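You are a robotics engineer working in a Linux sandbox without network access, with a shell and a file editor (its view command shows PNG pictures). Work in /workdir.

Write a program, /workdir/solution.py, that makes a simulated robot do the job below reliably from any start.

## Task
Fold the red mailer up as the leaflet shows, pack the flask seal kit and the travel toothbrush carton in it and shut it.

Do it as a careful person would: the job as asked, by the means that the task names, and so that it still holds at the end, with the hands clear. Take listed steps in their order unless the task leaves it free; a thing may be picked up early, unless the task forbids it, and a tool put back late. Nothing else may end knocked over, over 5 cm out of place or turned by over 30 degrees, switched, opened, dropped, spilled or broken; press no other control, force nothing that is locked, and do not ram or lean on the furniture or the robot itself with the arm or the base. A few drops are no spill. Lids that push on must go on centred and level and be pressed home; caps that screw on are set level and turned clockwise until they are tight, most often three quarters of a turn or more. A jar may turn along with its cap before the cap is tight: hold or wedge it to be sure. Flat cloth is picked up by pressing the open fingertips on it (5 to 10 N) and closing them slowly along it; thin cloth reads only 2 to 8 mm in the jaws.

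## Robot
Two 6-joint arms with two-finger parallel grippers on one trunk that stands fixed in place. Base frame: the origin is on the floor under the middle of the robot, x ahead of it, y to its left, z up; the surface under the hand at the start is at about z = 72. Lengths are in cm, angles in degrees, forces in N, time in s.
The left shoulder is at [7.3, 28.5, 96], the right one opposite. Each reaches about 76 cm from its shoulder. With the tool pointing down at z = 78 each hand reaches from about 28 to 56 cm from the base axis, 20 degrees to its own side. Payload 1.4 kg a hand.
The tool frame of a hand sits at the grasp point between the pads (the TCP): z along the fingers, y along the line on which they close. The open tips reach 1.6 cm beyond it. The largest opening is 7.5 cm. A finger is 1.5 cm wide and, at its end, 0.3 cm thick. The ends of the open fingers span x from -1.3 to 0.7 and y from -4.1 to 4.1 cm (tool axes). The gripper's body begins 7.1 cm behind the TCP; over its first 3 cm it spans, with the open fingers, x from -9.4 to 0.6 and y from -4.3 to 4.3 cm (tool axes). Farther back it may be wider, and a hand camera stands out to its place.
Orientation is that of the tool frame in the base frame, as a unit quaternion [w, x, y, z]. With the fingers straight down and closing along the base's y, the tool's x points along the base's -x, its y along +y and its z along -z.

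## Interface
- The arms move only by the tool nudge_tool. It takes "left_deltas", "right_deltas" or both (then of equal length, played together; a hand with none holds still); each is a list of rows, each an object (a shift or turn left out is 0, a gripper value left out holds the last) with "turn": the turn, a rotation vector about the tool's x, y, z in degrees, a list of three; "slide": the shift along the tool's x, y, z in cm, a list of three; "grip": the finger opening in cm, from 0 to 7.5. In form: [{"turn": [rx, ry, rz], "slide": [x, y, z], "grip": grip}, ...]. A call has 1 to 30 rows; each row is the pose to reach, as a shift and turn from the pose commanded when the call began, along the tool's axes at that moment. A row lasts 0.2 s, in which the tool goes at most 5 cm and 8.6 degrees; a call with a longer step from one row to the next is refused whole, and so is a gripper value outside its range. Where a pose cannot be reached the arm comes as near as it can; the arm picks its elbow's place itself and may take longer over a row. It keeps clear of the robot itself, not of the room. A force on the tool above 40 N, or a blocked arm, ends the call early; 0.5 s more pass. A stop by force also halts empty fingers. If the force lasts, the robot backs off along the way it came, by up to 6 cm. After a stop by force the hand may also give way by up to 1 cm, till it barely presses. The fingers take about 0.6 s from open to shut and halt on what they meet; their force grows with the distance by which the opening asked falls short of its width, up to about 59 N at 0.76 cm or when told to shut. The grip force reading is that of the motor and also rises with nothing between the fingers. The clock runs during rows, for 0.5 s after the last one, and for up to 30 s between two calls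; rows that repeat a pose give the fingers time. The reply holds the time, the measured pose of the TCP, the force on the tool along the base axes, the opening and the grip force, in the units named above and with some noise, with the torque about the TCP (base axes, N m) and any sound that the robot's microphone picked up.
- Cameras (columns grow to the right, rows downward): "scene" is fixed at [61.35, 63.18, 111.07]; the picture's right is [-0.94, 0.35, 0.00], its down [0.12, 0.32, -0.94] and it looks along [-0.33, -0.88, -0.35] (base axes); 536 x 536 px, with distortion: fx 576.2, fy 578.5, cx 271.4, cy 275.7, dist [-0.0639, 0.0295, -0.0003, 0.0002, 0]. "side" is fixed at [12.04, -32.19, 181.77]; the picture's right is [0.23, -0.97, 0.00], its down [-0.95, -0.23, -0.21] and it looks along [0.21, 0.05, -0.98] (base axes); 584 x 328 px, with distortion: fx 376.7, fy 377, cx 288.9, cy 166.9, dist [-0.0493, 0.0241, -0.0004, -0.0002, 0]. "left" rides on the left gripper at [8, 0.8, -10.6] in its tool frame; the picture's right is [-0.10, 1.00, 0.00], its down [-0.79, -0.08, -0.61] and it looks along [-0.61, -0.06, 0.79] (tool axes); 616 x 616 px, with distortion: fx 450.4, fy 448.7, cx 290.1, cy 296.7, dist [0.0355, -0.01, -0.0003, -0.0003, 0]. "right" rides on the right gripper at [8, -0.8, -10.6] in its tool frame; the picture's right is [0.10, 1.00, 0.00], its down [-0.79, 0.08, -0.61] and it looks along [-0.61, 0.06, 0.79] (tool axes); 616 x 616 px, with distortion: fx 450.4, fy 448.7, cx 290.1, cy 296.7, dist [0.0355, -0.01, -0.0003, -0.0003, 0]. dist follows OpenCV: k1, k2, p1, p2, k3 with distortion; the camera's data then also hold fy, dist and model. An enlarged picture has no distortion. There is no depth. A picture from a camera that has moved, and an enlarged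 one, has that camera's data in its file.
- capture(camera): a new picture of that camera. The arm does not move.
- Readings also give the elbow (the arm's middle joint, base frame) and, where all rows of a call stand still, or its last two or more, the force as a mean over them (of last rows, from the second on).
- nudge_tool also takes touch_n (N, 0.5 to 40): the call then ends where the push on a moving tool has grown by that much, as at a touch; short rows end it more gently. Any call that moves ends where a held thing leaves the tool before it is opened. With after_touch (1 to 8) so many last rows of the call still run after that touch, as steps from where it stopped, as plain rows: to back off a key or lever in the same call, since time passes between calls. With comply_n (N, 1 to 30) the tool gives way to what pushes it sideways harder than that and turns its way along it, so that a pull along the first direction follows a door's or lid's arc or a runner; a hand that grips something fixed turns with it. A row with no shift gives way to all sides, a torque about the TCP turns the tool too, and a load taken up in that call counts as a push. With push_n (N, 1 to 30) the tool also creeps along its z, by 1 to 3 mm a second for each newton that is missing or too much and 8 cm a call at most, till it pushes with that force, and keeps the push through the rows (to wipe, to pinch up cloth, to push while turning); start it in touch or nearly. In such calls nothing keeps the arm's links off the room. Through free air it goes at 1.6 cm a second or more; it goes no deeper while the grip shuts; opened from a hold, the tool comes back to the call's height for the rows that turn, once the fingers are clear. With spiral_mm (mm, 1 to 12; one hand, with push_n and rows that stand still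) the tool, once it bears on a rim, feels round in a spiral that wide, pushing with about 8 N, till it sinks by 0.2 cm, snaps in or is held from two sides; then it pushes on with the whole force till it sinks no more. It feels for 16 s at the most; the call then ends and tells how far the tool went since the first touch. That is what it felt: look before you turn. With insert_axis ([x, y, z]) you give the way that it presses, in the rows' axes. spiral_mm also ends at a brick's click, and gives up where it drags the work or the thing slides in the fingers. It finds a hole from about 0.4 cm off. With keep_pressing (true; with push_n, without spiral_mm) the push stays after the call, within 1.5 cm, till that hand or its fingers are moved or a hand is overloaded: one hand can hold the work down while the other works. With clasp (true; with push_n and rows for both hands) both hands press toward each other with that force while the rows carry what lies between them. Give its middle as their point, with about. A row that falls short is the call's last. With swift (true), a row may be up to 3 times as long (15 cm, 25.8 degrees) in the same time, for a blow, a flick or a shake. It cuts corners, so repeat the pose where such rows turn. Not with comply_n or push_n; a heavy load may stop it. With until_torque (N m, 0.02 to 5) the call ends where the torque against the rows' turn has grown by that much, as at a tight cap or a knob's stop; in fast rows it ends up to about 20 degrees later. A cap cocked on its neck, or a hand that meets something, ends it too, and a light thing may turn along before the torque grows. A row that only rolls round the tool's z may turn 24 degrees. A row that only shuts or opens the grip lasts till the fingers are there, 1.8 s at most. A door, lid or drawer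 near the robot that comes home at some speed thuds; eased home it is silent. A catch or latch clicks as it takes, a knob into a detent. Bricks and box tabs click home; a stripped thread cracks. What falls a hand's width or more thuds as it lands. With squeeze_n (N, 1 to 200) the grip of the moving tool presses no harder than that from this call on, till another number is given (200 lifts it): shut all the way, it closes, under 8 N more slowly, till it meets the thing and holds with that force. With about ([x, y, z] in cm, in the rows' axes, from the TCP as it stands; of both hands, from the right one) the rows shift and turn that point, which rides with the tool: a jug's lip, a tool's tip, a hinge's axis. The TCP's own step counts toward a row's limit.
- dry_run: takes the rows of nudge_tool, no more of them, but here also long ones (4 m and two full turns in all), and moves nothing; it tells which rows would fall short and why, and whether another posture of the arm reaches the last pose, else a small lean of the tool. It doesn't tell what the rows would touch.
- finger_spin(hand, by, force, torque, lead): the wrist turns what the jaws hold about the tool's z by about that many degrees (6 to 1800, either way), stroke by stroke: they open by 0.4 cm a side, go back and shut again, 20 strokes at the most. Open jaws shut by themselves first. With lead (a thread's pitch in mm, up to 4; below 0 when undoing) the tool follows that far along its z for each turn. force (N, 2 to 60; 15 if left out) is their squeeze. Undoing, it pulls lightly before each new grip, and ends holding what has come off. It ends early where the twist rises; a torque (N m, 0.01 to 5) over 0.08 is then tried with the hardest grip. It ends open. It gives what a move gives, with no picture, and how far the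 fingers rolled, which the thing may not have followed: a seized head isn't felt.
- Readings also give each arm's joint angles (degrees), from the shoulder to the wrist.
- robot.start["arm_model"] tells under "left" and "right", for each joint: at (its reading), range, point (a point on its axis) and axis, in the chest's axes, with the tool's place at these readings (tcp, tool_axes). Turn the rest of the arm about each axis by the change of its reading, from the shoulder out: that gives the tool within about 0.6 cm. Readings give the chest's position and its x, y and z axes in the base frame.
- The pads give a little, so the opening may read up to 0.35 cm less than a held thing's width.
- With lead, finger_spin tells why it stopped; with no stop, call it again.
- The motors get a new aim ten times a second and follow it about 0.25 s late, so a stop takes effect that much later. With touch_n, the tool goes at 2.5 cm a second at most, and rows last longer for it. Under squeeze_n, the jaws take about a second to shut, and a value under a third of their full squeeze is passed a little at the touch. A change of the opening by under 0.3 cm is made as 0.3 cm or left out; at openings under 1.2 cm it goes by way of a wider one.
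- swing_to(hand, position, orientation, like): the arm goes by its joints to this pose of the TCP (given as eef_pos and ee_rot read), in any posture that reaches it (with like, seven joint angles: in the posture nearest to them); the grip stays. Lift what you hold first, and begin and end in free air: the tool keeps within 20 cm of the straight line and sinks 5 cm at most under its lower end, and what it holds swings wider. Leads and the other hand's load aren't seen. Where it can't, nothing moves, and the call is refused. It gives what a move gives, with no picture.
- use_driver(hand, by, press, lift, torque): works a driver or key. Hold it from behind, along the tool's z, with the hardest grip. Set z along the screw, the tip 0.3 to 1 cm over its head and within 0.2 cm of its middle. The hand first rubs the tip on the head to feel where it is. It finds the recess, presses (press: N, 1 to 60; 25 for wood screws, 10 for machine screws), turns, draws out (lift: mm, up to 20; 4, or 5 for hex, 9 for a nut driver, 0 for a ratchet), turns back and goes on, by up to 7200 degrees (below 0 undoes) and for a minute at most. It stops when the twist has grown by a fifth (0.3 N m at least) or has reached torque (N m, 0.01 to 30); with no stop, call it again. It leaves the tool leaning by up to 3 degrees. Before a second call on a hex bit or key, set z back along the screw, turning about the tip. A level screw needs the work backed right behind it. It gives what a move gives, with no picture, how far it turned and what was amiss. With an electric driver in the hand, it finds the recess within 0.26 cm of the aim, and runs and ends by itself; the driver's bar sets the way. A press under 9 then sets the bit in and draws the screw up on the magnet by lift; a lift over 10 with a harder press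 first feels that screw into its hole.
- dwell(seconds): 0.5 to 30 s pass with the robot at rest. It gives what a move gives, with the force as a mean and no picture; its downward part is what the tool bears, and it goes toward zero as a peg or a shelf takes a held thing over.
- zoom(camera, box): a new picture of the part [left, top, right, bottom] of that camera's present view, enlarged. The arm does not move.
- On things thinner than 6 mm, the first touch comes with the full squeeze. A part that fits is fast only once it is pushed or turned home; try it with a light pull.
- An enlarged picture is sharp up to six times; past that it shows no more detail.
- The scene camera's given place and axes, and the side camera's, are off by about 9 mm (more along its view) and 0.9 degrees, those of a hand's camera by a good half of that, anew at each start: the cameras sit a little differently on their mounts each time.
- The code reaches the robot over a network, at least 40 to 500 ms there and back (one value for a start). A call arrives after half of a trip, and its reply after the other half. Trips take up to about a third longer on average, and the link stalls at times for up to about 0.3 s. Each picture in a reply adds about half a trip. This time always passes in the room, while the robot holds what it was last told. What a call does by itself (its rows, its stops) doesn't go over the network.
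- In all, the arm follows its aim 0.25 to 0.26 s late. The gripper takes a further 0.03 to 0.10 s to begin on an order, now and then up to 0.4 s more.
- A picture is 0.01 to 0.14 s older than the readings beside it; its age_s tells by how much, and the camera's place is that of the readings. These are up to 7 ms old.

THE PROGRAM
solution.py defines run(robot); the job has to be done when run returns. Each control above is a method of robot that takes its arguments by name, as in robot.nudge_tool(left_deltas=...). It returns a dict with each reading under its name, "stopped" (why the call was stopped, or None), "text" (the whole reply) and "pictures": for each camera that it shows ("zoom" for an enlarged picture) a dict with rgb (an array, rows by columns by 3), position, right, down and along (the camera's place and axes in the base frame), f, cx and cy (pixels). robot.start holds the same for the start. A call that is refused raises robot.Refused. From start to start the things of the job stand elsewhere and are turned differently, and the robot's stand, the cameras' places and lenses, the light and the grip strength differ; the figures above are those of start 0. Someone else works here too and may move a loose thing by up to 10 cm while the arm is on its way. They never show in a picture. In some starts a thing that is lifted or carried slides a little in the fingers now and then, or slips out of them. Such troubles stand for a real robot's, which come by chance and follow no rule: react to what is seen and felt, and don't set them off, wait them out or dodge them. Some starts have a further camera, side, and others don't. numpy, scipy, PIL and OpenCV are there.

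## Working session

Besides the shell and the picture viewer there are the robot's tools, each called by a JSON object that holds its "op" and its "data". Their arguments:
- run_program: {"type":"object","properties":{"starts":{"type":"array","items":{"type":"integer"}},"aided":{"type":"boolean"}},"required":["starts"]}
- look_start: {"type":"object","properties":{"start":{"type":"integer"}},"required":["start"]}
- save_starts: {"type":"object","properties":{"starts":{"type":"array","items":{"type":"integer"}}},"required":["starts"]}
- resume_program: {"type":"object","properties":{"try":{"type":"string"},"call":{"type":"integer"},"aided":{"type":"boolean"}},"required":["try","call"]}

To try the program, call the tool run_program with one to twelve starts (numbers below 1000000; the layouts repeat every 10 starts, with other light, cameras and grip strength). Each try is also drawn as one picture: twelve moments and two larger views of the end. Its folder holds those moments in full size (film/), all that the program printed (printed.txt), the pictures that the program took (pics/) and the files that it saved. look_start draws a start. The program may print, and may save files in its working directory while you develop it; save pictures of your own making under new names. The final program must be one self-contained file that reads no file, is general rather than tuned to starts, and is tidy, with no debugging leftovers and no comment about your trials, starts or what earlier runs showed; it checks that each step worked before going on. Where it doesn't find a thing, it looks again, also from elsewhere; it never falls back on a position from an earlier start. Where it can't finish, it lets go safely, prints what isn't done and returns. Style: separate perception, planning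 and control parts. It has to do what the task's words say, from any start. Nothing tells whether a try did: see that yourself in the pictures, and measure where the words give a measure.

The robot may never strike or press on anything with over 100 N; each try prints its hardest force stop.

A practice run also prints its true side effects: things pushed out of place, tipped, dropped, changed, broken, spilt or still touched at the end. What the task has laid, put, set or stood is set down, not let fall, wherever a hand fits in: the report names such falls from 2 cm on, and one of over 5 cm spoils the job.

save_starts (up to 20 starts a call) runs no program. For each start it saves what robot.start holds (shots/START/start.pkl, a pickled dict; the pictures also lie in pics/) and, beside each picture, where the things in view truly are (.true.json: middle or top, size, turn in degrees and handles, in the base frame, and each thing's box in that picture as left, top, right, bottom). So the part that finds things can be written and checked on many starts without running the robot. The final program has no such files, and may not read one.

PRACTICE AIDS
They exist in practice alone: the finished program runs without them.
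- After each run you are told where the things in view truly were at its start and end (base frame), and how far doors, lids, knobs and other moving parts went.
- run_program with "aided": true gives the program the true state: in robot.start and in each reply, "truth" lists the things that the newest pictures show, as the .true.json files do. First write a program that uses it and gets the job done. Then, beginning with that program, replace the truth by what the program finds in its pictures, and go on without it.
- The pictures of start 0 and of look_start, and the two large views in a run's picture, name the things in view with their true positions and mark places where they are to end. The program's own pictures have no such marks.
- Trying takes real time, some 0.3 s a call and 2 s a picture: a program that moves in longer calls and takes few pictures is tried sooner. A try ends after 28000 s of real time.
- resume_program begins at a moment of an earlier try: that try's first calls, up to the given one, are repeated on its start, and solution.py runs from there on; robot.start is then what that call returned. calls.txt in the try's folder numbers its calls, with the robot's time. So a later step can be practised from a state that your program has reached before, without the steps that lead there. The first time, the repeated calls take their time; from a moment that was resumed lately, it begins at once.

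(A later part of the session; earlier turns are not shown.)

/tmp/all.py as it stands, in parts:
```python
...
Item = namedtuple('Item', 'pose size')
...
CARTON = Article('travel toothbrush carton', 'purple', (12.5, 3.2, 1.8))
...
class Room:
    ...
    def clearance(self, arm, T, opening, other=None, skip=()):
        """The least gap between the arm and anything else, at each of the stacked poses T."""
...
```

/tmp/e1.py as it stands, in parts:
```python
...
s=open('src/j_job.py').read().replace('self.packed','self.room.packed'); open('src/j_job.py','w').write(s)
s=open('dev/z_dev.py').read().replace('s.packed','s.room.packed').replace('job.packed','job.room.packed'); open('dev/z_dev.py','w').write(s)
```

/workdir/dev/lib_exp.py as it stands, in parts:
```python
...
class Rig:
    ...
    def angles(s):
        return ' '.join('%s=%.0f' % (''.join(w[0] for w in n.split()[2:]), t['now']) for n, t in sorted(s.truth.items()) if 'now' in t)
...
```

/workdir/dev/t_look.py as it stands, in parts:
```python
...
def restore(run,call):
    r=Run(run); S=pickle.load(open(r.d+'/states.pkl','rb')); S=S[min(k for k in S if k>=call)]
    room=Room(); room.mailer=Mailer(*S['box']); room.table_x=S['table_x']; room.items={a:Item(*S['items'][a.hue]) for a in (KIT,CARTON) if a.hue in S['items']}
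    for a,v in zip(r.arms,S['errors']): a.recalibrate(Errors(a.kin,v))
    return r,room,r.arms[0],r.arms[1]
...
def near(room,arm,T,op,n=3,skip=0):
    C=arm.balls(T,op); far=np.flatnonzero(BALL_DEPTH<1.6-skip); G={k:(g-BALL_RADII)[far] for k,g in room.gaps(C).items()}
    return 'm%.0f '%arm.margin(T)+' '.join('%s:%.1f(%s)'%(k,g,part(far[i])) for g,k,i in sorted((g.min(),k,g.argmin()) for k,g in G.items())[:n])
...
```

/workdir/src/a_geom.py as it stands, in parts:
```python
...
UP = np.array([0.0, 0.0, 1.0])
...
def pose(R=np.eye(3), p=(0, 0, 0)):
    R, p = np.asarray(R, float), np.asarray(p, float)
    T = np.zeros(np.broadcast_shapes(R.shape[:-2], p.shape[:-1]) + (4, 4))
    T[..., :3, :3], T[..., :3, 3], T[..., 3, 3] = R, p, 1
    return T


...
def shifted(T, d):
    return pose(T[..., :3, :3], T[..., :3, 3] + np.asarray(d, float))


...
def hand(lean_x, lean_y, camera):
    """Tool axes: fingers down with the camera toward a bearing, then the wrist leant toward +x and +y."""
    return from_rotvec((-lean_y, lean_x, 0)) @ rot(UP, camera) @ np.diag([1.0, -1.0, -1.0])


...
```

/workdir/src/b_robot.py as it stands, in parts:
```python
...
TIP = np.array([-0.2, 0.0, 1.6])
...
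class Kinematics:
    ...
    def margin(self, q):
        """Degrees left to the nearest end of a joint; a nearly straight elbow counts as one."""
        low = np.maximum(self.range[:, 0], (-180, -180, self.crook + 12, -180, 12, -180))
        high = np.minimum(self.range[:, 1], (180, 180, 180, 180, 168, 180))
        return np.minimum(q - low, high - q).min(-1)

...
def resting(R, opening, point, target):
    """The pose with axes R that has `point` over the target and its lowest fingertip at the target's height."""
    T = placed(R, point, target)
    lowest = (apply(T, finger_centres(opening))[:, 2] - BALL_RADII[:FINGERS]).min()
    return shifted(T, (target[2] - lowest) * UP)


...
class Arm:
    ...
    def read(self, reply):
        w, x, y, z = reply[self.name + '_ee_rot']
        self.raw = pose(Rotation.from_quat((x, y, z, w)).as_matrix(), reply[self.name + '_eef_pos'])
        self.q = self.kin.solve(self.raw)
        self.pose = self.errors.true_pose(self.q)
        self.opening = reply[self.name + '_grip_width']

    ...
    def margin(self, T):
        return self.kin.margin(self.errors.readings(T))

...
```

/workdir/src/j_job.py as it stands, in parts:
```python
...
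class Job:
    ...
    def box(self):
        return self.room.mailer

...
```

```bash
cd /workdir; for s in 40 41 42 43 44 45 46 47 48 49; do if grep -q "^== _close \[\] 1" runs/098_start$s/log.txt; then echo "## $s"; sed -n '/^== _close/,$p' runs/098_start$s/log.txt | cut -c1-170; fi; done; echo; sed -n '/^== _roll_side/,/^== _put_in/p' runs/098_start45/log.txt | cut -c1-170; echo; sed -n '/^== _put_in \[.purple/,/^== _fold_wing/p' runs/098_start44/log.txt | cut -c1-170
```

```text
## 43
== _close [] 0 call 575 t 1588.3
#605 _close box 40.5 0.3 -59 err(0.1 0.2 0)  lid=67/68 flap=102/105  g(-0.0 0.1 1.2 -90) p(-2.5 -0.7 3.0 6 tilt8)
#614  box 40.4 0.2 -59 err(0.1 -0.0 0)  lid=76/78 flap=103/100  g(0.0 0.0 1.2 -90) p(-2.0 -1.1 3.0 1)
== _close [] 1 call 614 t 1676.7
#624  box 40.5 0.2 -59 err(0.0 0.0 0)  lid=91/92 flap=88/88  g(0.0 0.0 1.2 -90) p(-2.0 -1.1 3.0 1)
DONE call 626 t 1733.7
## 46
== _close [] 0 call 543 t 1550.1
#582 _close box 40.5 0.2 -59 err(0.2 0.0 -0)  lid=67/68 flap=104/105 wR=84/89  g(-0.2 0.0 1.2 89) p(2.7 -0.6 2.9 -1 tilt17)
#591  box 40.4 0.2 -59 err(0.1 -0.1 -0)  lid=77/78 flap=101/100  g(-0.2 0.0 1.2 89) p(2.6 -0.6 3.0 -1 tilt17)
== _close [] 1 call 591 t 1651.9
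#601  box 40.5 0.3 -59 err(0.1 -0.1 -0)  lid=90/92 flap=88/88  g(-0.4 0.0 1.2 -90) p(1.7 -0.7 3.0 0)
DONE call 603 t 1716.6

== _roll_side [-1] 0 call 291 t 818.5
#310 _roll_side box 40.9 -0.7 -91 err(0.1 0.1 -0)  oL=19/20 
stopped stopped in row 3 (left hand): the held thing left the tool; the commanded pose is now the measured one
#345 _roll_side box 40.9 -0.4 -91 err(0.1 0.1 -1)  iL=55/66 
TROUBLE the side wall has sprung open logged:2379 _roll_side:2103
#355  box 40.9 -0.3 -91 err(0.0 0.1 -1)  front=85/86 back=85/85 beL=89/82 oL=52/52 iL=58/66 
== _roll_side [-1] 1 call 355 t 994.8
#393 _roll_side box 40.9 -0.4 -91 err(0.1 0.1 -0)  tL=75/70 iL=103/107 
#409  box 40.8 -0.3 -91 err(0.1 -0.0 -1)  front=85/86 back=87/87 beL=88/83 oL=50/50 iL=56/66 
== _roll_side [-1] 2 call 409 t 1156.7
>> 435 _roll_over heard: click
#440 _roll_side box 41.1 -0.2 -91 err(0.1 -0.0 -1) tilt1  tL=75/80 iL=103/100 
#452  box 41.0 -0.2 -91 err(0.1 0.0 -1)  front=87/88 back=89/88 oL=90/90 iL=87/94 
== _roll_side [1] 0 call 452 t 1282.6
#471 _roll_side box 40.8 0.9 -90 err(-0.0 0.1 -1)   
stopped stopped in row 3 (right hand): the held thing left the tool; the commanded pose is now the measured one
>> 495 _roll_over heard: click
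#502 _roll_side box 40.8 0.6 -90 err(0.0 -0.0 -1) tilt1  iR=103/99 
#516  box 40.7 0.3 -91 err(-0.1 0.1 -1)  front=88/89 back=90/89 oR=90/90 iR=87/94 
== _put_in ['green', (90, -90)] 0 call 516 t 1447.8

== _put_in ['purple', (0, 180)] 0 call 453 t 1283.2
#455 purple [42.11, -42.02] err [0.54, -0.65] -0 [12.5, 3.2, 1.8]
   in hand lifted 466 [-0.5, 0.6, -0.1] tilt 1 o 3.29
stopped stopped in row 5 (right hand): the held thing left the tool; the commanded pose is now the measured one
   in hand over 474 [-42.3, -2.3, -7.5] tilt 0 o 0.0
TROUBLE the travel toothbrush carton has slipped out of the fingers logged:2379 _put_in:2121 _carry:1839
#484  box 40.0 -0.1 -91 err(0.1 0.2 0)    g(0.0 0.1 1.2 89)
   inside purple False 486  g(0.0 0.1 1.2 89)
== _put_in ['purple', (0, 180)] 1 call 486 t 1345.8
#490 purple [41.56, -42.96] err [0.41, -0.79] -0 [12.5, 3.2, 1.8]
   in hand lifted 500 [-0.4, 0.4, -0.1] tilt 0 o 3.29
   in hand over 505 [0.1, 0.2, 0.0] tilt 5 o 3.14
#514  box 40.1 -0.1 -91 err(0.2 0.2 0)    g(0.0 0.1 1.2 89) p(-0.1 -0.3 3.0 0)
   inside purple True 516  g(0.0 0.1 1.2 89) p(-0.1 -0.3 3.0 0)
== _fold_wing [1] 0 call 516 t 1406.9
```

```bash
cd /workdir; for s in 43 46 47; do echo "## $s"; sed -n '/^== _put_in \[.purple/,/^== _close/p' runs/098_start$s/log.txt | grep -E "^==|in hand|p\(" | sed -E 's/box [-0-9. ]+err\([^)]*\)//' | cut -c1-130; done; grep -h "inside purple True" runs/09[0-8]_start*/log.txt | sed -E 's/.*p\(/p(/' | tr '\n' ' '
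```

```text
## 43
== _put_in ['purple', (0, 180)] 0 call 469 t 1296.7
   in hand lifted 480 [0.3, 0.3, -0.1] tilt 0 o 3.25
   in hand over 485 [-0.1, 0.1, 0.0] tilt 0 o 3.25
#493      g(-0.2 0.2 1.2 89) p(0.0 -0.6 3.0 0)
   inside purple True 495  g(-0.2 0.2 1.2 89) p(0.0 -0.6 3.0 0)
== _fold_wing [1] 0 call 495 t 1359.3
#515    lid=-2/-2 wR=84/84  g(-0.0 0.1 1.2 89) p(-2.5 -0.7 3.0 7)
== _fold_wing [-1] 0 call 515 t 1413.3
#534    lid=-3/-2 wL=87/87  g(-0.0 0.1 1.2 -90) p(-2.6 -0.7 3.0 8)
== _bend_flap [] 0 call 534 t 1469.1
#559    lid=-15/-9 flap=66/63  g(-0.0 0.1 1.2 89) p(-2.5 -0.6 3.0 7)
== _turn [(40, 0.5, -59)] 0 call 559 t 1543.9
#575      g(0.1 0.1 1.2 -90) p(-2.4 -0.8 3.0 8)
== _close [] 0 call 575 t 1588.3
## 46
== _put_in ['purple', (0, 180)] 0 call 432 t 1242.1
   in hand lifted 443 [0.2, 0.3, -0.1] tilt 1 o 3.24
   in hand over 449 [0.2, 0.2, -0.0] tilt 0 o 3.24
#457      g(0.0 0.1 1.2 -90) p(-0.2 -0.4 3.0 0)
   inside purple True 459  g(0.0 0.1 1.2 -90) p(-0.2 -0.4 3.0 0)
== _fold_wing [1] 0 call 459 t 1309.1
#480    lid=-2/-2 wR=85/85  g(-0.1 0.0 1.2 -90) p(-0.3 -0.5 3.0 0)
== _fold_wing [-1] 0 call 480 t 1366.6
#500    lid=-3/-1 wL=88/88  g(-0.1 0.1 1.2 -90) p(-0.2 -0.5 3.0 0)
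== _bend_flap [] 0 call 500 t 1426.7
#526    lid=-11/-11 flap=64/64  g(0.0 0.1 1.2 89) p(-0.2 -0.4 3.0 0)
== _turn [(40, 0.5, -59)] 0 call 526 t 1503.7
#543      g(-0.2 0.1 1.2 -90) p(2.6 -0.5 3.0 -1 tilt8)
== _close [] 0 call 543 t 1550.1
## 47
== _put_in ['purple', (0, 180)] 0 call 435 t 1229.5
   in hand lifted 447 [0.1, 0.3, -0.0] tilt 0 o 3.22
   in hand over 453 [0.1, 0.1, 0.0] tilt 0 o 3.22
#461      g(0.2 0.2 1.2 -90) p(-0.1 -0.4 3.0 1)
   inside purple True 463  g(0.2 0.2 1.2 -90) p(-0.1 -0.4 3.0 1)
== _fold_wing [1] 0 call 463 t 1296.4
#483    lid=-2/-1 wR=86/86  g(0.1 0.2 1.2 -90) p(-0.2 -0.5 3.0 1)
== _fold_wing [-1] 0 call 483 t 1352.1
#504    lid=-3/-2 wL=87/86  g(0.2 0.2 1.2 -90) p(-0.1 -0.4 3.0 0)
== _bend_flap [] 0 call 504 t 1414.0
#531    lid=-12/-11 flap=65/65  g(0.1 0.2 1.2 -90) p(-0.2 -0.5 3.0 1)
== _turn [(40, 0.5, -59)] 0 call 531 t 1491.3
#547      g(0.2 0.3 1.2 -89) p(-0.0 -0.4 3.0 1)
== _close [] 0 call 547 t 1535.6
p(-0.4 -0.3 3.0 0) p(0.3 -0.4 3.0 -2) p(-0.2 -0.6 3.0 0) p(-0.3 -0.6 3.0 1) p(-0.4 -0.5 3.0 0) p(-0.1 -0.6 3.0 0) p(-0.1 -0.2 3.0 0) p(-0.3 -0.7 3.0 0) p(-0.2 -0.4 3.0 0) p(-0.5 -0.6 3.0 0) p(-0.1 -0.4 3.0 0) p(-0.2 -0.6 3.0 0) p(0.0 -0.6 3.0 0) p(-0.1 -0.3 3.0 0) p(-0.1 -0.6 3.0 0) p(-0.2 -0.4 3.0 0) p(-0.1 -0.4 3.0 1) p(0.1 -0.4 3.0 -1) p(-0.3 -0.2 3.0 0) 
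```

```bash
cd /workdir; sed -n '/^== _fold_wing \[1\]/,/^== _fold_wing \[-1\]/p' runs/098_start43/verbose.txt | cut -c1-150 | head -24; echo; sed -n '/^== _turn \[(40, 0.5/,/^== _close/p' runs/098_start46/verbose.txt | cut -c1-150 | head -20; grep -iE "moved|someone|slid|slip" runs/098_start4[367]/*.txt | grep -v "log.txt\|verbose" | head; ls runs/098_start43
```

```text
== _fold_wing [1] 0 call 495 t 1359.3
      499 l at [-4.7, -5.3, 4.6] aim [-4.6, -5.2, 4.7] F [-1, -3, 0] o 3.2
      500 l at [-4.6, -5.1, 4.6] aim [-4.6, -5.2, 4.7] F [0, 0, 0] o 0.29
      502 l at [-4.7, -5.2, 4.4] aim [-4.6, -5.2, 4.7] F [0, 1, 12] o 0.29
      504 r at [12.5, 7.4, 11.6] aim [12.5, 7.3, 11.8] F [1, 2, 0] o 0.0
      505 r at [5.9, 3.8, 11.9] aim [5.6, 3.3, 11.9] F [1, 0, 1] o 0.0
      507 r at [11.1, 2.0, 11.7] aim [11.0, 2.1, 11.8] F [-2, -6, 2] o 0.0
      508 r at [14.1, 2.2, 12.8] aim [14.0, 2.1, 12.8] F [-1, 0, -2] o 0.0
      509 l at [-4.5, -5.2, 4.6] aim [-4.6, -5.2, 4.7] F [0, 0, 0] o 0.29
      510 l at [-4.5, -5.2, 4.7] aim [-4.6, -5.2, 4.7] F [-1, -1, 0] o 2.58
      511 l at [-7.5, -5.4, 8.9] aim [-7.5, -5.3, 8.8] F [2, 5, -3] o 2.58
#515  box 41.2 0.4 -92 err(-0.0 0.0 -0)  lid=-2/-2 wR=84/84  g(-0.0 0.1 1.2 89) p(-2.5 -0.7 3.0 7)
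== _fold_wing [-1] 0 call 515 t 1413.3

== _turn [(40, 0.5, -59)] 0 call 526 t 1503.7
      530 l at [-3.6, -5.4, 4.6] aim [-3.5, -5.2, 4.7] F [-1, 0, 1] o 3.24
      531 l at [-3.5, -5.2, 4.8] aim [-3.4, -5.1, 4.8] F [-2, -2, 1] o 3.24
      532 l at [-3.5, -5.1, 4.8] aim [-3.4, -5.1, 4.8] F [0, 0, 0] o 0.28
      534 l at [-0.9, -7.6, 4.9] aim [-0.6, -7.2, 5.2] F [-1, -1, -1] o 0.28
      535 l at [-0.8, -7.6, 4.8] aim [-0.6, -7.2, 4.8] F [-2, 0, 2] o 0.28
      536 l at [-0.6, -7.1, 4.8] aim [-0.5, -6.9, 4.9] F [0, -1, 0] o 0.28
      537 l at [-3.4, -5.0, 4.8] aim [-3.2, -4.9, 4.9] F [-2, -1, 0] o 0.28
      538 l at [-3.2, -4.9, 4.9] aim [-3.2, -4.9, 4.9] F [0, -1, 0] o 2.58
      539 l at [-4.4, -5.1, 9.8] aim [-4.5, -5.0, 9.7] F [-5, 0, 0] o 2.58
#543  box 40.4 0.4 -59 err(-0.1 0.1 1)    g(-0.2 0.1 1.2 -90) p(2.6 -0.5 3.0 -1 tilt8)
== _close [] 0 call 543 t 1550.1
calls.txt
film
film.png
hands.pkl
log.txt
looks.pkl
pics
printed.txt
solution.py
start.pkl
states.pkl
verbose.txt
```

```bash
cd /workdir; for d in runs/09[0-8]_start*; do [ -f $d/log.txt ] && echo "${d#runs/}: $(grep -E ' p\(' $d/log.txt | sed -E 's/.* p\(([-0-9.]+) .*/\1/' | tr '\n' ' ') | $(grep -c 'has been moved' $d/log.txt)"; done
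```

```text
090_start26: 0.0 0.0 0.0 0.0 0.0 0.0 0.0 0.0 -0.0 -0.0 -0.0 -0.0 -0.0 -0.0 -0.0 -0.0 -0.0 0.0 0.0 0.0 0.0 0.0 0.0 0.0 0.0 0.0 0.0 -0.1 -0.1 -0.1 -0.1 -0.1 -0.1 -0.1 -0.1 -0.1 -0.1 -0.1 -0.1 -0.1 -0.1 -0.0 -0.0 -0.0 -0.0 -0.0 -0.0 -0.0 -0.0 -0.0 -0.0 -0.0 -0.0 -0.0 -0.0 -0.0 -0.1 -0.1  | 0
091_start26: 0.0 0.0 0.0 0.0 0.0 0.0 -0.0 -0.0 0.0 0.0 -0.0 0.0 0.0 0.0 0.0 0.0 0.0 0.0 0.0 0.0 0.0 0.0 0.0 0.1 0.1  | 0
092_start26: 0.0 0.0 0.0 0.0 0.0 0.0 0.0 -0.0 -0.0 -0.1 0.0 0.0 0.0 0.0 0.0 0.0 0.0 0.0 0.0 0.0 0.0 0.0 0.1 0.1 0.1  | 0
093_start21: -0.2 -0.2 -0.2 -0.2 -0.2 -0.2 -0.2 -0.2 -0.2 -0.2 -0.2 -0.2 -0.2 -0.2 -0.2 -0.2 -0.2 -0.2 -0.2 -0.2 -0.2 -0.2 -0.2 -0.2 -0.2 -0.2 -0.2 -0.2 -0.2 -0.2 -0.2 -0.2 -0.2 -0.2 -0.2 -0.2 -0.2 -0.2 -0.2 -0.2 -0.2 -0.2 -0.2 -0.2 -0.2  | 0
094_start30: -0.4 -0.4 -0.4 -0.4 -0.4 -0.4 -0.3  | 0
094_start31: 0.3 0.3 0.2 0.3 0.3 0.4 0.4  | 0
094_start32: -0.2 -0.2 -0.2 -0.2 -0.2 -0.1 1.6 1.6  | 0
094_start33:  | 0
094_start34: -0.3 -0.3 -0.3 -0.3 -0.3 -0.2 -0.4  | 0
094_start35: -0.4 -0.4 -0.4 -0.3 -0.4 -0.3 -0.4  | 0
094_start36: -0.1 -0.1 -0.1 -0.1 -0.1 -0.1 -0.2  | 0
094_start37: -0.1 -0.1 -0.1 0.3 0.2 0.2 0.2  | 0
094_start38: -0.3 -0.3 -0.2 -0.2 -0.3 -0.3 -0.4 -0.2  | 0
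094_start39: -0.2 -0.2 -0.3 -0.2 -0.3 -0.3 -0.3  | 0
095_start32: -0.1 -0.1 -0.1 -0.1 -0.2 -0.2 -0.2 -0.2 -0.2 -0.2 -0.2 -0.2 -0.2 -0.2 -0.2 -0.2 -0.2 -0.2 -0.2 -0.2 -0.2 -0.2 -0.2 -0.2 -0.2 -0.2 -0.2 -0.2 -0.2 -0.2 -0.2 -0.2 -0.3 -0.3 -0.3  | 0
096_start32: -0.1 -0.1 -0.1 -0.1 -0.1 -0.1 -0.1 -0.1 -0.1 -0.1 -0.1 -0.2 -0.1 -0.1 -0.1 -0.1 -0.1 -0.1 -0.1 -0.1 -0.1 -0.1 -0.2 -0.2 -0.2  | 0
097_start32: -0.1 -0.1 -0.1 -0.1 -0.1 -0.2 -0.2 -0.2 -0.2 -0.2 -0.2 -0.2 -0.2 -0.2 -0.2 -0.2 -0.1 -0.1 -0.1 -0.1 -0.1 -0.1 -0.2 -0.2 -0.2 -0.2 -0.2 -0.2 -0.2 -0.2 -0.2 -0.2 -0.2 -0.2 -0.1 -0.1 -0.1 -0.1 -0.1 -0.1 -0.1 -0.1 -0.1 -0.1 -0.1 -0.1 -0.1 -0.1 -0.1 -0.1 -0.1 -0.1  | 0
098_start40: -0.5 -0.5 -0.5 -0.5 -0.5 -0.5 -0.5 -0.5  | 0
098_start41: -0.1 -0.1 -0.2 -0.1 -0.1 -0.3 -0.3 -0.2  | 0
098_start42: -0.2 -0.2 -0.2 -0.2 -0.2 -0.2 -0.2 -0.2  | 0
098_start43: 0.0 0.0 -2.5 -2.6 -2.5 -2.4 -2.5 -2.0 -2.0  | 1
098_start44: -0.1 -0.1 -0.1 -0.1 -0.2 -0.1 -0.1 -0.0  | 0
098_start45: -0.1 -0.1 -0.2 -0.2 -0.2 -0.2 -0.2 -0.2  | 0
098_start46: -0.2 -0.2 -0.3 -0.2 -0.2 2.6 2.7 2.6 1.7  | 1
098_start47: -0.1 -0.1 -0.2 -0.1 -0.2 -0.0 2.3 2.3  | 0
098_start48: 0.1 0.1 0.0 0.1 0.0 0.1 0.0 0.1  | 0
098_start49: -0.3 -0.3 -0.4 -0.3 -0.3 -0.4 -0.3 -0.4  | 0
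```

```bash
cd /workdir; sed -n '526,545p' runs/098_start46/calls.txt | cut -c1-200; ls runs/098_start46/pics | tail -40 | tr '\n' ' '; cat runs/098_start46/printed.txt | head; cat mont.py | head -20
```

```text
526 1503.8 s capture
527 1516.7 s nudge_tool
528 1524.1 s nudge_tool
529 1525.8 s nudge_tool
530 1527.0 s nudge_tool
531 1528.1 s nudge_tool
532 1531.3 s nudge_tool
533 1532.5 s dwell
534 1535.0 s nudge_tool
535 1536.0 s nudge_tool
536 1537.1 s nudge_tool
537 1538.3 s nudge_tool
538 1539.8 s nudge_tool
539 1541.1 s nudge_tool
540 1545.9 s nudge_tool
541 1546.0 s capture
542 1550.1 s nudge_tool
543 1550.3 s capture
544 1553.9 s nudge_tool
545 1561.0 s nudge_tool
487_right.json 487_right.png 491_right.json 491_right.png 496_right.json 496_right.png 503_right.json 503_right.png 509_left.json 509_left.png 511_right.json 511_right.png 513_left.json 513_left.png 533_left.json 533_left.png 535_right.json 535_right.png 553_left.json 553_left.png 556_right.json 556_right.png 580_left.json 580_left.png 583_right.json 583_right.png 598_left.json 598_left.png 600_right.json 600_right.png 640_right.json 640_right.png 647_left.json 647_left.png 649_right.json 649_right.png 658_left.json 658_left.png 660_right.json 660_right.png import pickle,cv2,numpy as np
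for cam in ['scene','side']:
    ims=[]
    for s in range(10):
        st=pickle.load(open(f'shots/{s}/start.pkl','rb'))
        im=st['pictures'][cam]['rgb'][:,:,::-1] if cam in st['pictures'] else np.zeros((328,584,3),np.uint8)
        h=400 if cam=='scene' else 328
        w=400 if cam=='scene' else 584
        sc=min(w/im.shape[1],h/im.shape[0])
        im=cv2.resize(im,None,fx=sc,fy=sc,interpolation=cv2.INTER_AREA)
        o=np.zeros((h,w,3),np.uint8); o[:im.shape[0],:im.shape[1]]=im[:h,:w]
        cv2.putText(o,str(s),(5,25),0,1,(0,255,255),2)
        ims.append(o)
    n=4 if cam=='scene' else 3
    while len(ims)%n: ims.append(np.zeros_like(ims[0]))
    cv2.imwrite(f'/tmp/m_{cam}.png',np.vstack([np.hstack(ims[i:i+n]) for i in range(0,len(ims),n)]))
```

```bash
cd /workdir; python3 - <<'EOF'
import cv2,numpy as np
fs=['runs/098_start46/pics/%s.png'%n for n in ('580_left','598_left','600_right','640_right')]
cv2.imwrite('/tmp/v.png',np.vstack([np.hstack([cv2.imread(f)[60:480,40:600] for f in fs[i:i+2]]) for i in (0,2)]))
EOF
```

```text
(no output)
```

View /tmp/v.png

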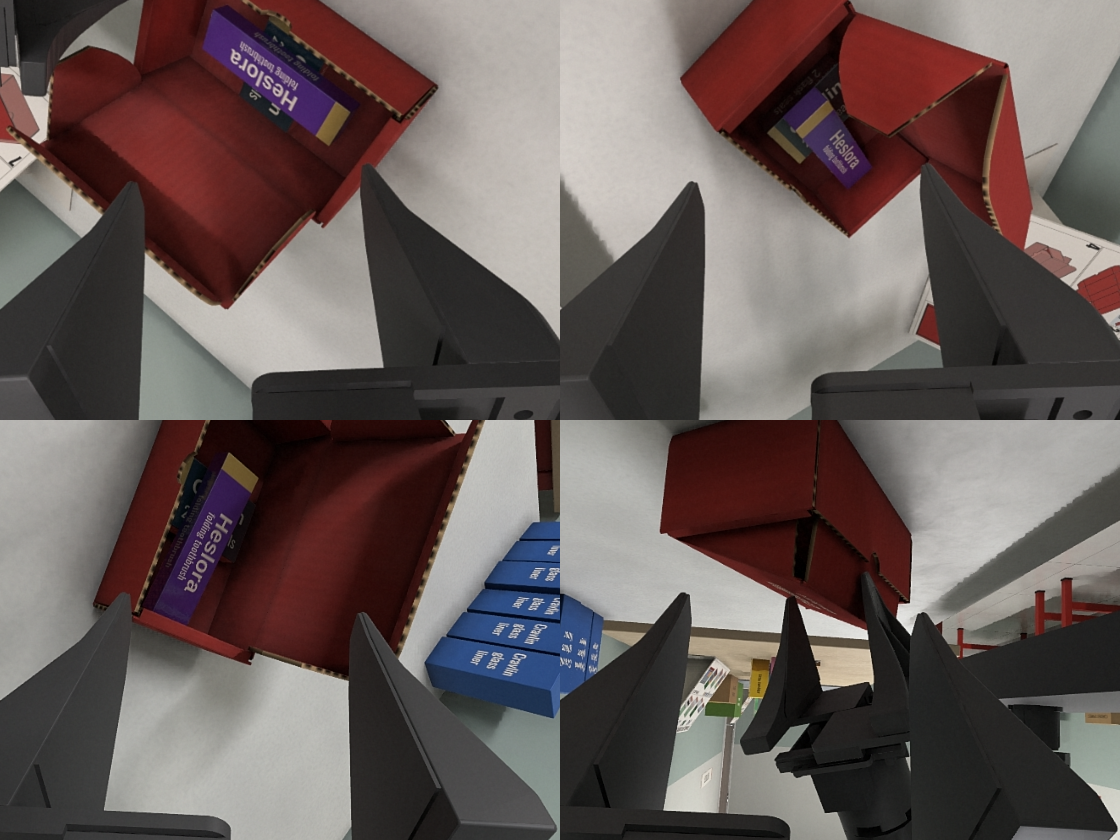

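```bash
cd /workdir; for s in 43 46 47; do echo "## $s"; sed -n '/^#.* _close box/,$p' runs/098_start$s/verbose.txt | cut -c1-130; done; sed -n '/^== _close/,/_close box/p' runs/098_start47/verbose.txt | cut -c1-110
```

```text
## 43
#605 _close box 40.5 0.3 -59 err(0.1 0.2 0)  lid=67/68 flap=102/105  g(-0.0 0.1 1.2 -90) p(-2.5 -0.7 3.0 6 tilt8)
      606 l at [0.9, -3.2, 7.1] aim [1.2, -3.9, 6.5] F [-1, -1, 18] o 6.77
      608 l at [1.2, -3.7, 17.5] aim [1.2, -3.9, 17.5] F [0, 0, -3] o 6.77
#614  box 40.4 0.2 -59 err(0.1 -0.0 0)  lid=76/78 flap=103/100  g(0.0 0.0 1.2 -90) p(-2.0 -1.1 3.0 1)
== _close [] 1 call 614 t 1676.7
      617 l at [0.1, -4.3, 6.0] aim [1.2, -4.1, 6.4] F [-2, -2, 19] o 6.75
      619 l at [1.0, -4.0, 17.4] aim [1.2, -4.1, 17.4] F [0, 0, -2] o 6.77
#624  box 40.5 0.2 -59 err(0.0 0.0 0)  lid=91/92 flap=88/88  g(0.0 0.0 1.2 -90) p(-2.0 -1.1 3.0 1)
DONE call 626 t 1733.7
## 46
#582 _close box 40.5 0.2 -59 err(0.2 0.0 -0)  lid=67/68 flap=104/105 wR=84/89  g(-0.2 0.0 1.2 89) p(2.7 -0.6 2.9 -1 tilt17)
      583 l at [1.1, -3.2, 7.1] aim [1.2, -4.0, 6.5] F [-2, -1, 18] o 6.76
      585 l at [1.0, -3.9, 17.3] aim [1.2, -4.0, 17.5] F [-1, 0, -4] o 6.74
#591  box 40.4 0.2 -59 err(0.1 -0.1 -0)  lid=77/78 flap=101/100  g(-0.2 0.0 1.2 89) p(2.6 -0.6 3.0 -1 tilt17)
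== _close [] 1 call 591 t 1651.9
      594 l at [0.4, -4.3, 7.1] aim [1.2, -4.0, 6.4] F [-3, -4, 25] o 6.74
      596 l at [1.1, -3.8, 17.4] aim [1.2, -4.0, 17.4] F [-1, -1, -3] o 6.74
#601  box 40.5 0.3 -59 err(0.1 -0.1 -0)  lid=90/92 flap=88/88  g(-0.4 0.0 1.2 -90) p(1.7 -0.7 3.0 0)
DONE call 603 t 1716.6
## 47
#578 _close box 40.2 0.5 -59 err(-0.0 0.1 0)  lid=67/68 flap=102/105 wL=85/89  g(-0.0 0.1 1.2 -89) p(2.3 -0.5 3.0 -2)
      579 l at [1.0, -3.4, 6.2] aim [1.2, -4.0, 6.5] F [0, 0, 13] o 6.8
      581 l at [1.0, -3.7, 17.6] aim [1.2, -4.0, 17.5] F [-5, -2, -3] o 6.8
#587  box 40.0 0.4 -59 err(-0.1 -0.1 1)  lid=90/92 flap=88/88  g(-0.1 0.2 1.2 -89) p(2.3 -0.4 3.0 -1)
DONE call 589 t 1642.3
== _close [] 0 call 547 t 1535.6
      551 l at [1.1, 7.8, 18.0] aim [1.2, 7.8, 18.0] F [1, 0, 0] o 3.78
      552 l at [1.1, 5.3, 16.8] aim [1.2, 5.2, 16.8] F [2, 2, 3] o 3.78
      553 l at [1.1, 2.8, 16.0] aim [1.3, 3.0, 16.0] F [2, 1, 3] o 3.79
      554 l at [1.1, 1.2, 15.1] aim [1.4, 1.2, 15.0] F [2, 1, 4] o 3.79
      555 l at [1.1, -0.4, 13.9] aim [1.5, -0.4, 13.7] F [1, 0, 5] o 3.8
      556 l at [1.3, -1.4, 13.0] aim [1.5, -1.6, 12.4] F [0, 0, 5] o 3.8
      557 l at [1.3, -1.7, 12.7] aim [1.5, -1.8, 12.2] F [0, 0, 5] o 3.81
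      559 r at [9.4, 1.1, 7.1] aim [9.6, 1.2, 7.2] F [1, 1, 1] o 0.0
      560 r at [9.6, 1.2, 7.3] aim [9.6, 1.3, 7.2] F [-1, -4, 0] o 0.0
      561 r at [9.5, 1.0, 6.3] aim [9.6, 1.3, 6.6] F [2, 5, 22] o 0.0
      562 l at [1.3, -1.8, 12.0] aim [1.4, -2.0, 11.8] F [-2, -1, 3] o 5.22
      563 l at [1.3, -1.9, 12.1] aim [1.4, -2.0, 12.1] F [2, 1, 2] o 5.22
      564 l at [1.3, -2.0, 11.7] aim [1.3, -2.2, 11.5] F [1, 1, 3] o 7.33
      565 l at [1.2, -1.6, 10.5] aim [1.2, -1.8, 10.8] F [0, 0, 1] o 6.35
      566 l at [1.2, -1.6, 10.6] aim [1.2, -1.9, 11.1] F [1, 1, 2] o 6.35
      567 l at [1.1, -1.7, 10.8] aim [1.2, -1.9, 11.3] F [0, 0, 0] o 6.35
      568 l at [1.1, -1.4, 10.8] aim [1.3, -1.4, 11.0] F [1, -2, 3] o 5.26
      569 l at [1.1, -1.3, 10.6] aim [1.3, -1.3, 10.8] F [-1, -3, 4] o 5.27
      570 l at [1.1, -0.6, 10.5] aim [1.4, -0.8, 10.5] F [0, -2, 2] o 4.35
      571 l at [1.2, -1.4, 8.9] aim [1.4, -1.6, 9.1] F [1, -1, 6] o 4.38
      572 l at [1.2, -1.9, 7.6] aim [1.5, -2.0, 7.9] F [-2, 0, 7] o 4.58
      573 l at [1.2, -2.1, 8.0] aim [1.4, -2.2, 8.0] F [0, -1, 2] o 5.03
      574 l at [1.2, -2.4, 8.1] aim [1.4, -2.7, 8.0] F [-1, 1, 2] o 5.69
      575 l at [1.2, -2.6, 8.0] aim [1.4, -2.9, 7.9] F [-1, 0, 4] o 5.69
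      576 r at [12.1, 0.5, 14.1] aim [12.2, 0.7, 14.0] F [0, 0, -2] o 0.0
#578 _close box 40.2 0.5 -59 err(-0.0 0.1 0)  lid=67/68 flap=102/105 wL=85/89  g(-0.0 0.1 1.2 -89) p(2.3 -0.5 
```

```bash
cd /workdir; cat dev/t_look.py | head -50; cat > /tmp/t.py <<'EOF'
import sys; sys.path.insert(0,'dev')
from t_look import *
EOF
```

```text
# replay of looks: L = looks(run); pics, expected, truebox = L.load(i)
exec(open('/workdir/dev/t_see.py').read())
NAMES = {'front wall':'front','back wall':'back','lid':'lid','tuck flap':'flap'}
for _s,_l in (('left','L'),('right','R')):
    for _a,_b in (('front ear','front_ear'),('back ear','back_ear'),('outer wall','outer'),('wall top','top'),('inner wall','inner'),('lid wing','wing')): NAMES[_s+' '+_a]=_b+_l
def short(n): return n.replace('front_ear','fe').replace('back_ear','be').replace('outer','o').replace('inner','i').replace('top','t').replace('wing','w')
def rundir(n): return glob.glob('/workdir/runs/%03d_start%s*'%(int(str(n).partition('.')[0]),str(n).partition('.')[2]))[0] if '.' not in str(n) else '/workdir/runs/%03d_start%s'%(int(n.split('.')[0]),n.split('.')[1])
class Run:
    def __init__(s,n):
        s.n=n; s.d=rundir(n); s.start=pickle.load(open(s.d+'/start.pkl','rb'))
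        s.looks=pickle.load(open(s.d+'/looks.pkl','rb')) if os.path.exists(s.d+'/looks.pkl') else []
        caps=[int(l.split()[0]) for l in open(s.d+'/calls.txt') if l.split()[-1] in('capture','zoom')]
        fs=[f for f in sorted(glob.glob(s.d+'/pics/*.png'),key=lambda f:int(os.path.basename(f).split('_')[0])) if not os.path.basename(f).startswith('000')]
        s.files=dict(zip(caps[::-1],fs[::-1])); s.arms=[Arm('left',s.start),Arm('right',s.start)]
    def data(s,n):
        f=s.files[n]; c=json.load(open(f[:-4]+'.json')); c['rgb']=cv2.imread(f)[:,:,::-1].copy(); return c
    def picture(s,r):
        for a,(name,v,P,o) in zip(s.arms,r['arms']): a.errors=Errors(a.kin,v); a.pose=P; a.opening=o
        d=s.data(r['n']); p=Picture(d,s.arms,r['camera']); p.rgb=d['rgb']; p.truth=r['truth']; p.n=r['n']; return p
    def index(s,n): return next(i for i,l in enumerate(s.looks) if l['pictures'][-1]['n']>=n)
    def load(s,i):
        l=s.looks[i]; pics=[s.picture(r) for r in l['pictures']]; seen={}
        for p in pics: seen.update(p.truth)
        ang={NAMES.get(n[11:],n):t['now'] for n,t in seen.items() if 'now' in t and n.startswith('red mailer')}
        e=Mailer(*l['expected']); t=seen.get('red mailer'); tb=None
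        if t:
            P=l['gauge']@on_table(*t['centre'][:2],t['yaw']); tb=Mailer(P[0,3],P[1,3],bearing(P[0,0],P[1,0]),{**e.angles,**ang}); tb.known=ang
        return pics,e,l['doubts'],Mailer(*l['got']),tb
def bright(rgb): return np.clip(255*(rgb/255.)**0.75,0,255).astype(np.uint8)
def misfit_image(p,box):
    model,scale=silhouette(box,p),p.scale(box.pose[:3,3])
    _,labels=cv2.connectedComponents(opened(p.red,1).astype(np.uint8)); att=np.isin(labels,labels[model&(labels>0)])
    bad=opened(att&~model|model&p.light,0.3*scale)
    im=bright(p.rgb); im[p.hidden]=im[p.hidden]//2+np.uint8([0,0,90]); im[bad]=(255,255,0); return wire(p,box,im)
def restore(run,call):
    r=Run(run); S=pickle.load(open(r.d+'/states.pkl','rb')); S=S[min(k for k in S if k>=call)]
    room=Room(); room.mailer=Mailer(*S['box']); room.table_x=S['table_x']; room.items={a:Item(*S['items'][a.hue]) for a in (KIT,CARTON) if a.hue in S['items']}
    for a,v in zip(r.arms,S['errors']): a.recalibrate(Errors(a.kin,v))
    return r,room,r.arms[0],r.arms[1]
def put(arm,T,opening=None):
    arm.pose=arm.aim=T; arm.q=arm.wanted=arm.errors.readings(T)
    if opening is not None: arm.opening=opening
def part(i): return 'f%.0f'%(1.6-BALL_DEPTH[i]) if i<FINGERS else ('cam' if FINGERS+20<=i<FINGERS+26 else 'palm' if i<FINGERS+20 else 'load' if i<FINGERS+31 else 'arm%d'%(i-FINGERS-31))
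def near(room,arm,T,op,n=3,skip=0):
    C=arm.balls(T,op); far=np.flatnonzero(BALL_DEPTH<1.6-skip); G={k:(g-BALL_RADII)[far] for k,g in room.gaps(C).items()}
    return 'm%.0f '%arm.margin(T)+' '.join('%s:%.1f(%s)'%(k,g,part(far[i])) for g,k,i in sorted((g.min(),k,g.argmin()) for k,g in G.items())[:n])
def apart(a,Ta,oa,b,Tb,ob):
    A,B=a.balls(Ta,oa),b.balls(Tb,ob); d=np.linalg.norm(A[:,None]-B[None],axis=-1)-BALL_RADII[:,None]-BALL_RADII; i,j=np.unravel_index(d.argmin(),d.shape); return '%.1f(%s-%s)'%(d.min(),part(i),part(j))
```

```bash
cd /workdir; cat > /tmp/t.py <<'EOF'
exec(open('dev/t_look.py').read())
r,room,L,R=restore('98.46',543); box=room.mailer; print({k:round(v) for k,v in box.angles.items()})
for u in (2.7,-2.7,0):
  item=Item(box.pose@pose(p=(u,-0.5,2.96)),np.array(CARTON.size)); res=[]
  for arm in (L,R):
    for cam in (0,180):
      for lean in (0,-15,15,-30,30):
        for tilt in (0,-4,-8,-12,8):
          g=resting(hand(lean,tilt,cam),3.2,TIP,(0,0,0.35-0.9)); T=item.pose@g
          c=min(room.clearance(arm,shifted(T,h*UP),4.6,skip=['table']) for h in (0,2.5,4))
          if arm.margin(T)>6: res.append((c,arm.name,cam,lean,tilt,near(room,arm,T,4.6)))
  print(u)
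  for x in sorted(res,reverse=True)[:5]: print('  %.2f'%x[0],*x[1:])
EOF
python3 /tmp/t.py
```

```text
{'base': 0, 'front': 89, 'back': 89, 'lid': -11, 'flap': 64, 'front_earR': 89, 'back_earR': 89, 'outerR': 88, 'topR': 93, 'innerR': 89, 'wingR': 84, 'front_earL': 90, 'back_earL': 89, 'outerL': 90, 'topL': 93, 'innerL': 87, 'wingL': 88}
2.7
  -0.13 left 180 -30 -8 m69 front:-0.1(f5) wingL:1.2(cam) topL:1.6(cam)
  -0.16 right 0 15 -12 m37 front:-0.2(f5) flap:0.2(arm9) base:2.0(f0)
  -0.43 right 0 30 -12 m32 front:-0.4(f5) flap:-0.2(arm10) wingR:0.4(palm)
  -0.43 left 180 -30 -12 m68 front:-0.4(f5) topL:1.6(cam) outerL:1.7(cam)
  -0.45 left 180 0 -12 m28 wingR:-0.5(f7) front:-0.2(f5) innerR:1.2(f5)
-2.7
  0.11 left 180 -15 -8 m71 front:0.1(f5) flap:2.0(arm10) wingL:2.0(cam)
  0.07 left 180 0 -8 m45 front:0.1(f5) flap:1.2(arm9) wingL:1.6(cam)
  -0.11 left 180 0 -4 m43 flap:-0.1(arm9) front:0.4(f5) wingL:1.0(cam)
  -0.13 left 180 -30 -8 m54 front:-0.1(f5) wingL:-0.1(palm) base:2.1(f0)
  -0.14 left 180 15 0 m10 flap:-0.1(palm) wingR:-0.0(palm) front:0.0(f7)
0
  0.11 left 180 -15 -8 m67 front:0.1(f5) wingL:1.4(cam) wingR:2.0(f7)
  -0.13 left 180 -30 -8 m61 front:-0.1(f5) wingL:1.6(cam) base:2.1(f0)
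  -0.16 right 0 15 -12 m41 front:-0.2(f5) flap:0.3(arm9) wingR:1.7(cam)
  -0.16 left 180 -15 -12 m68 front:-0.2(f5) wingL:1.9(cam) base:2.0(f0)
  -0.21 left 180 0 -12 m41 front:-0.2(f5) wingR:-0.2(f7) wingL:1.4(cam)
```

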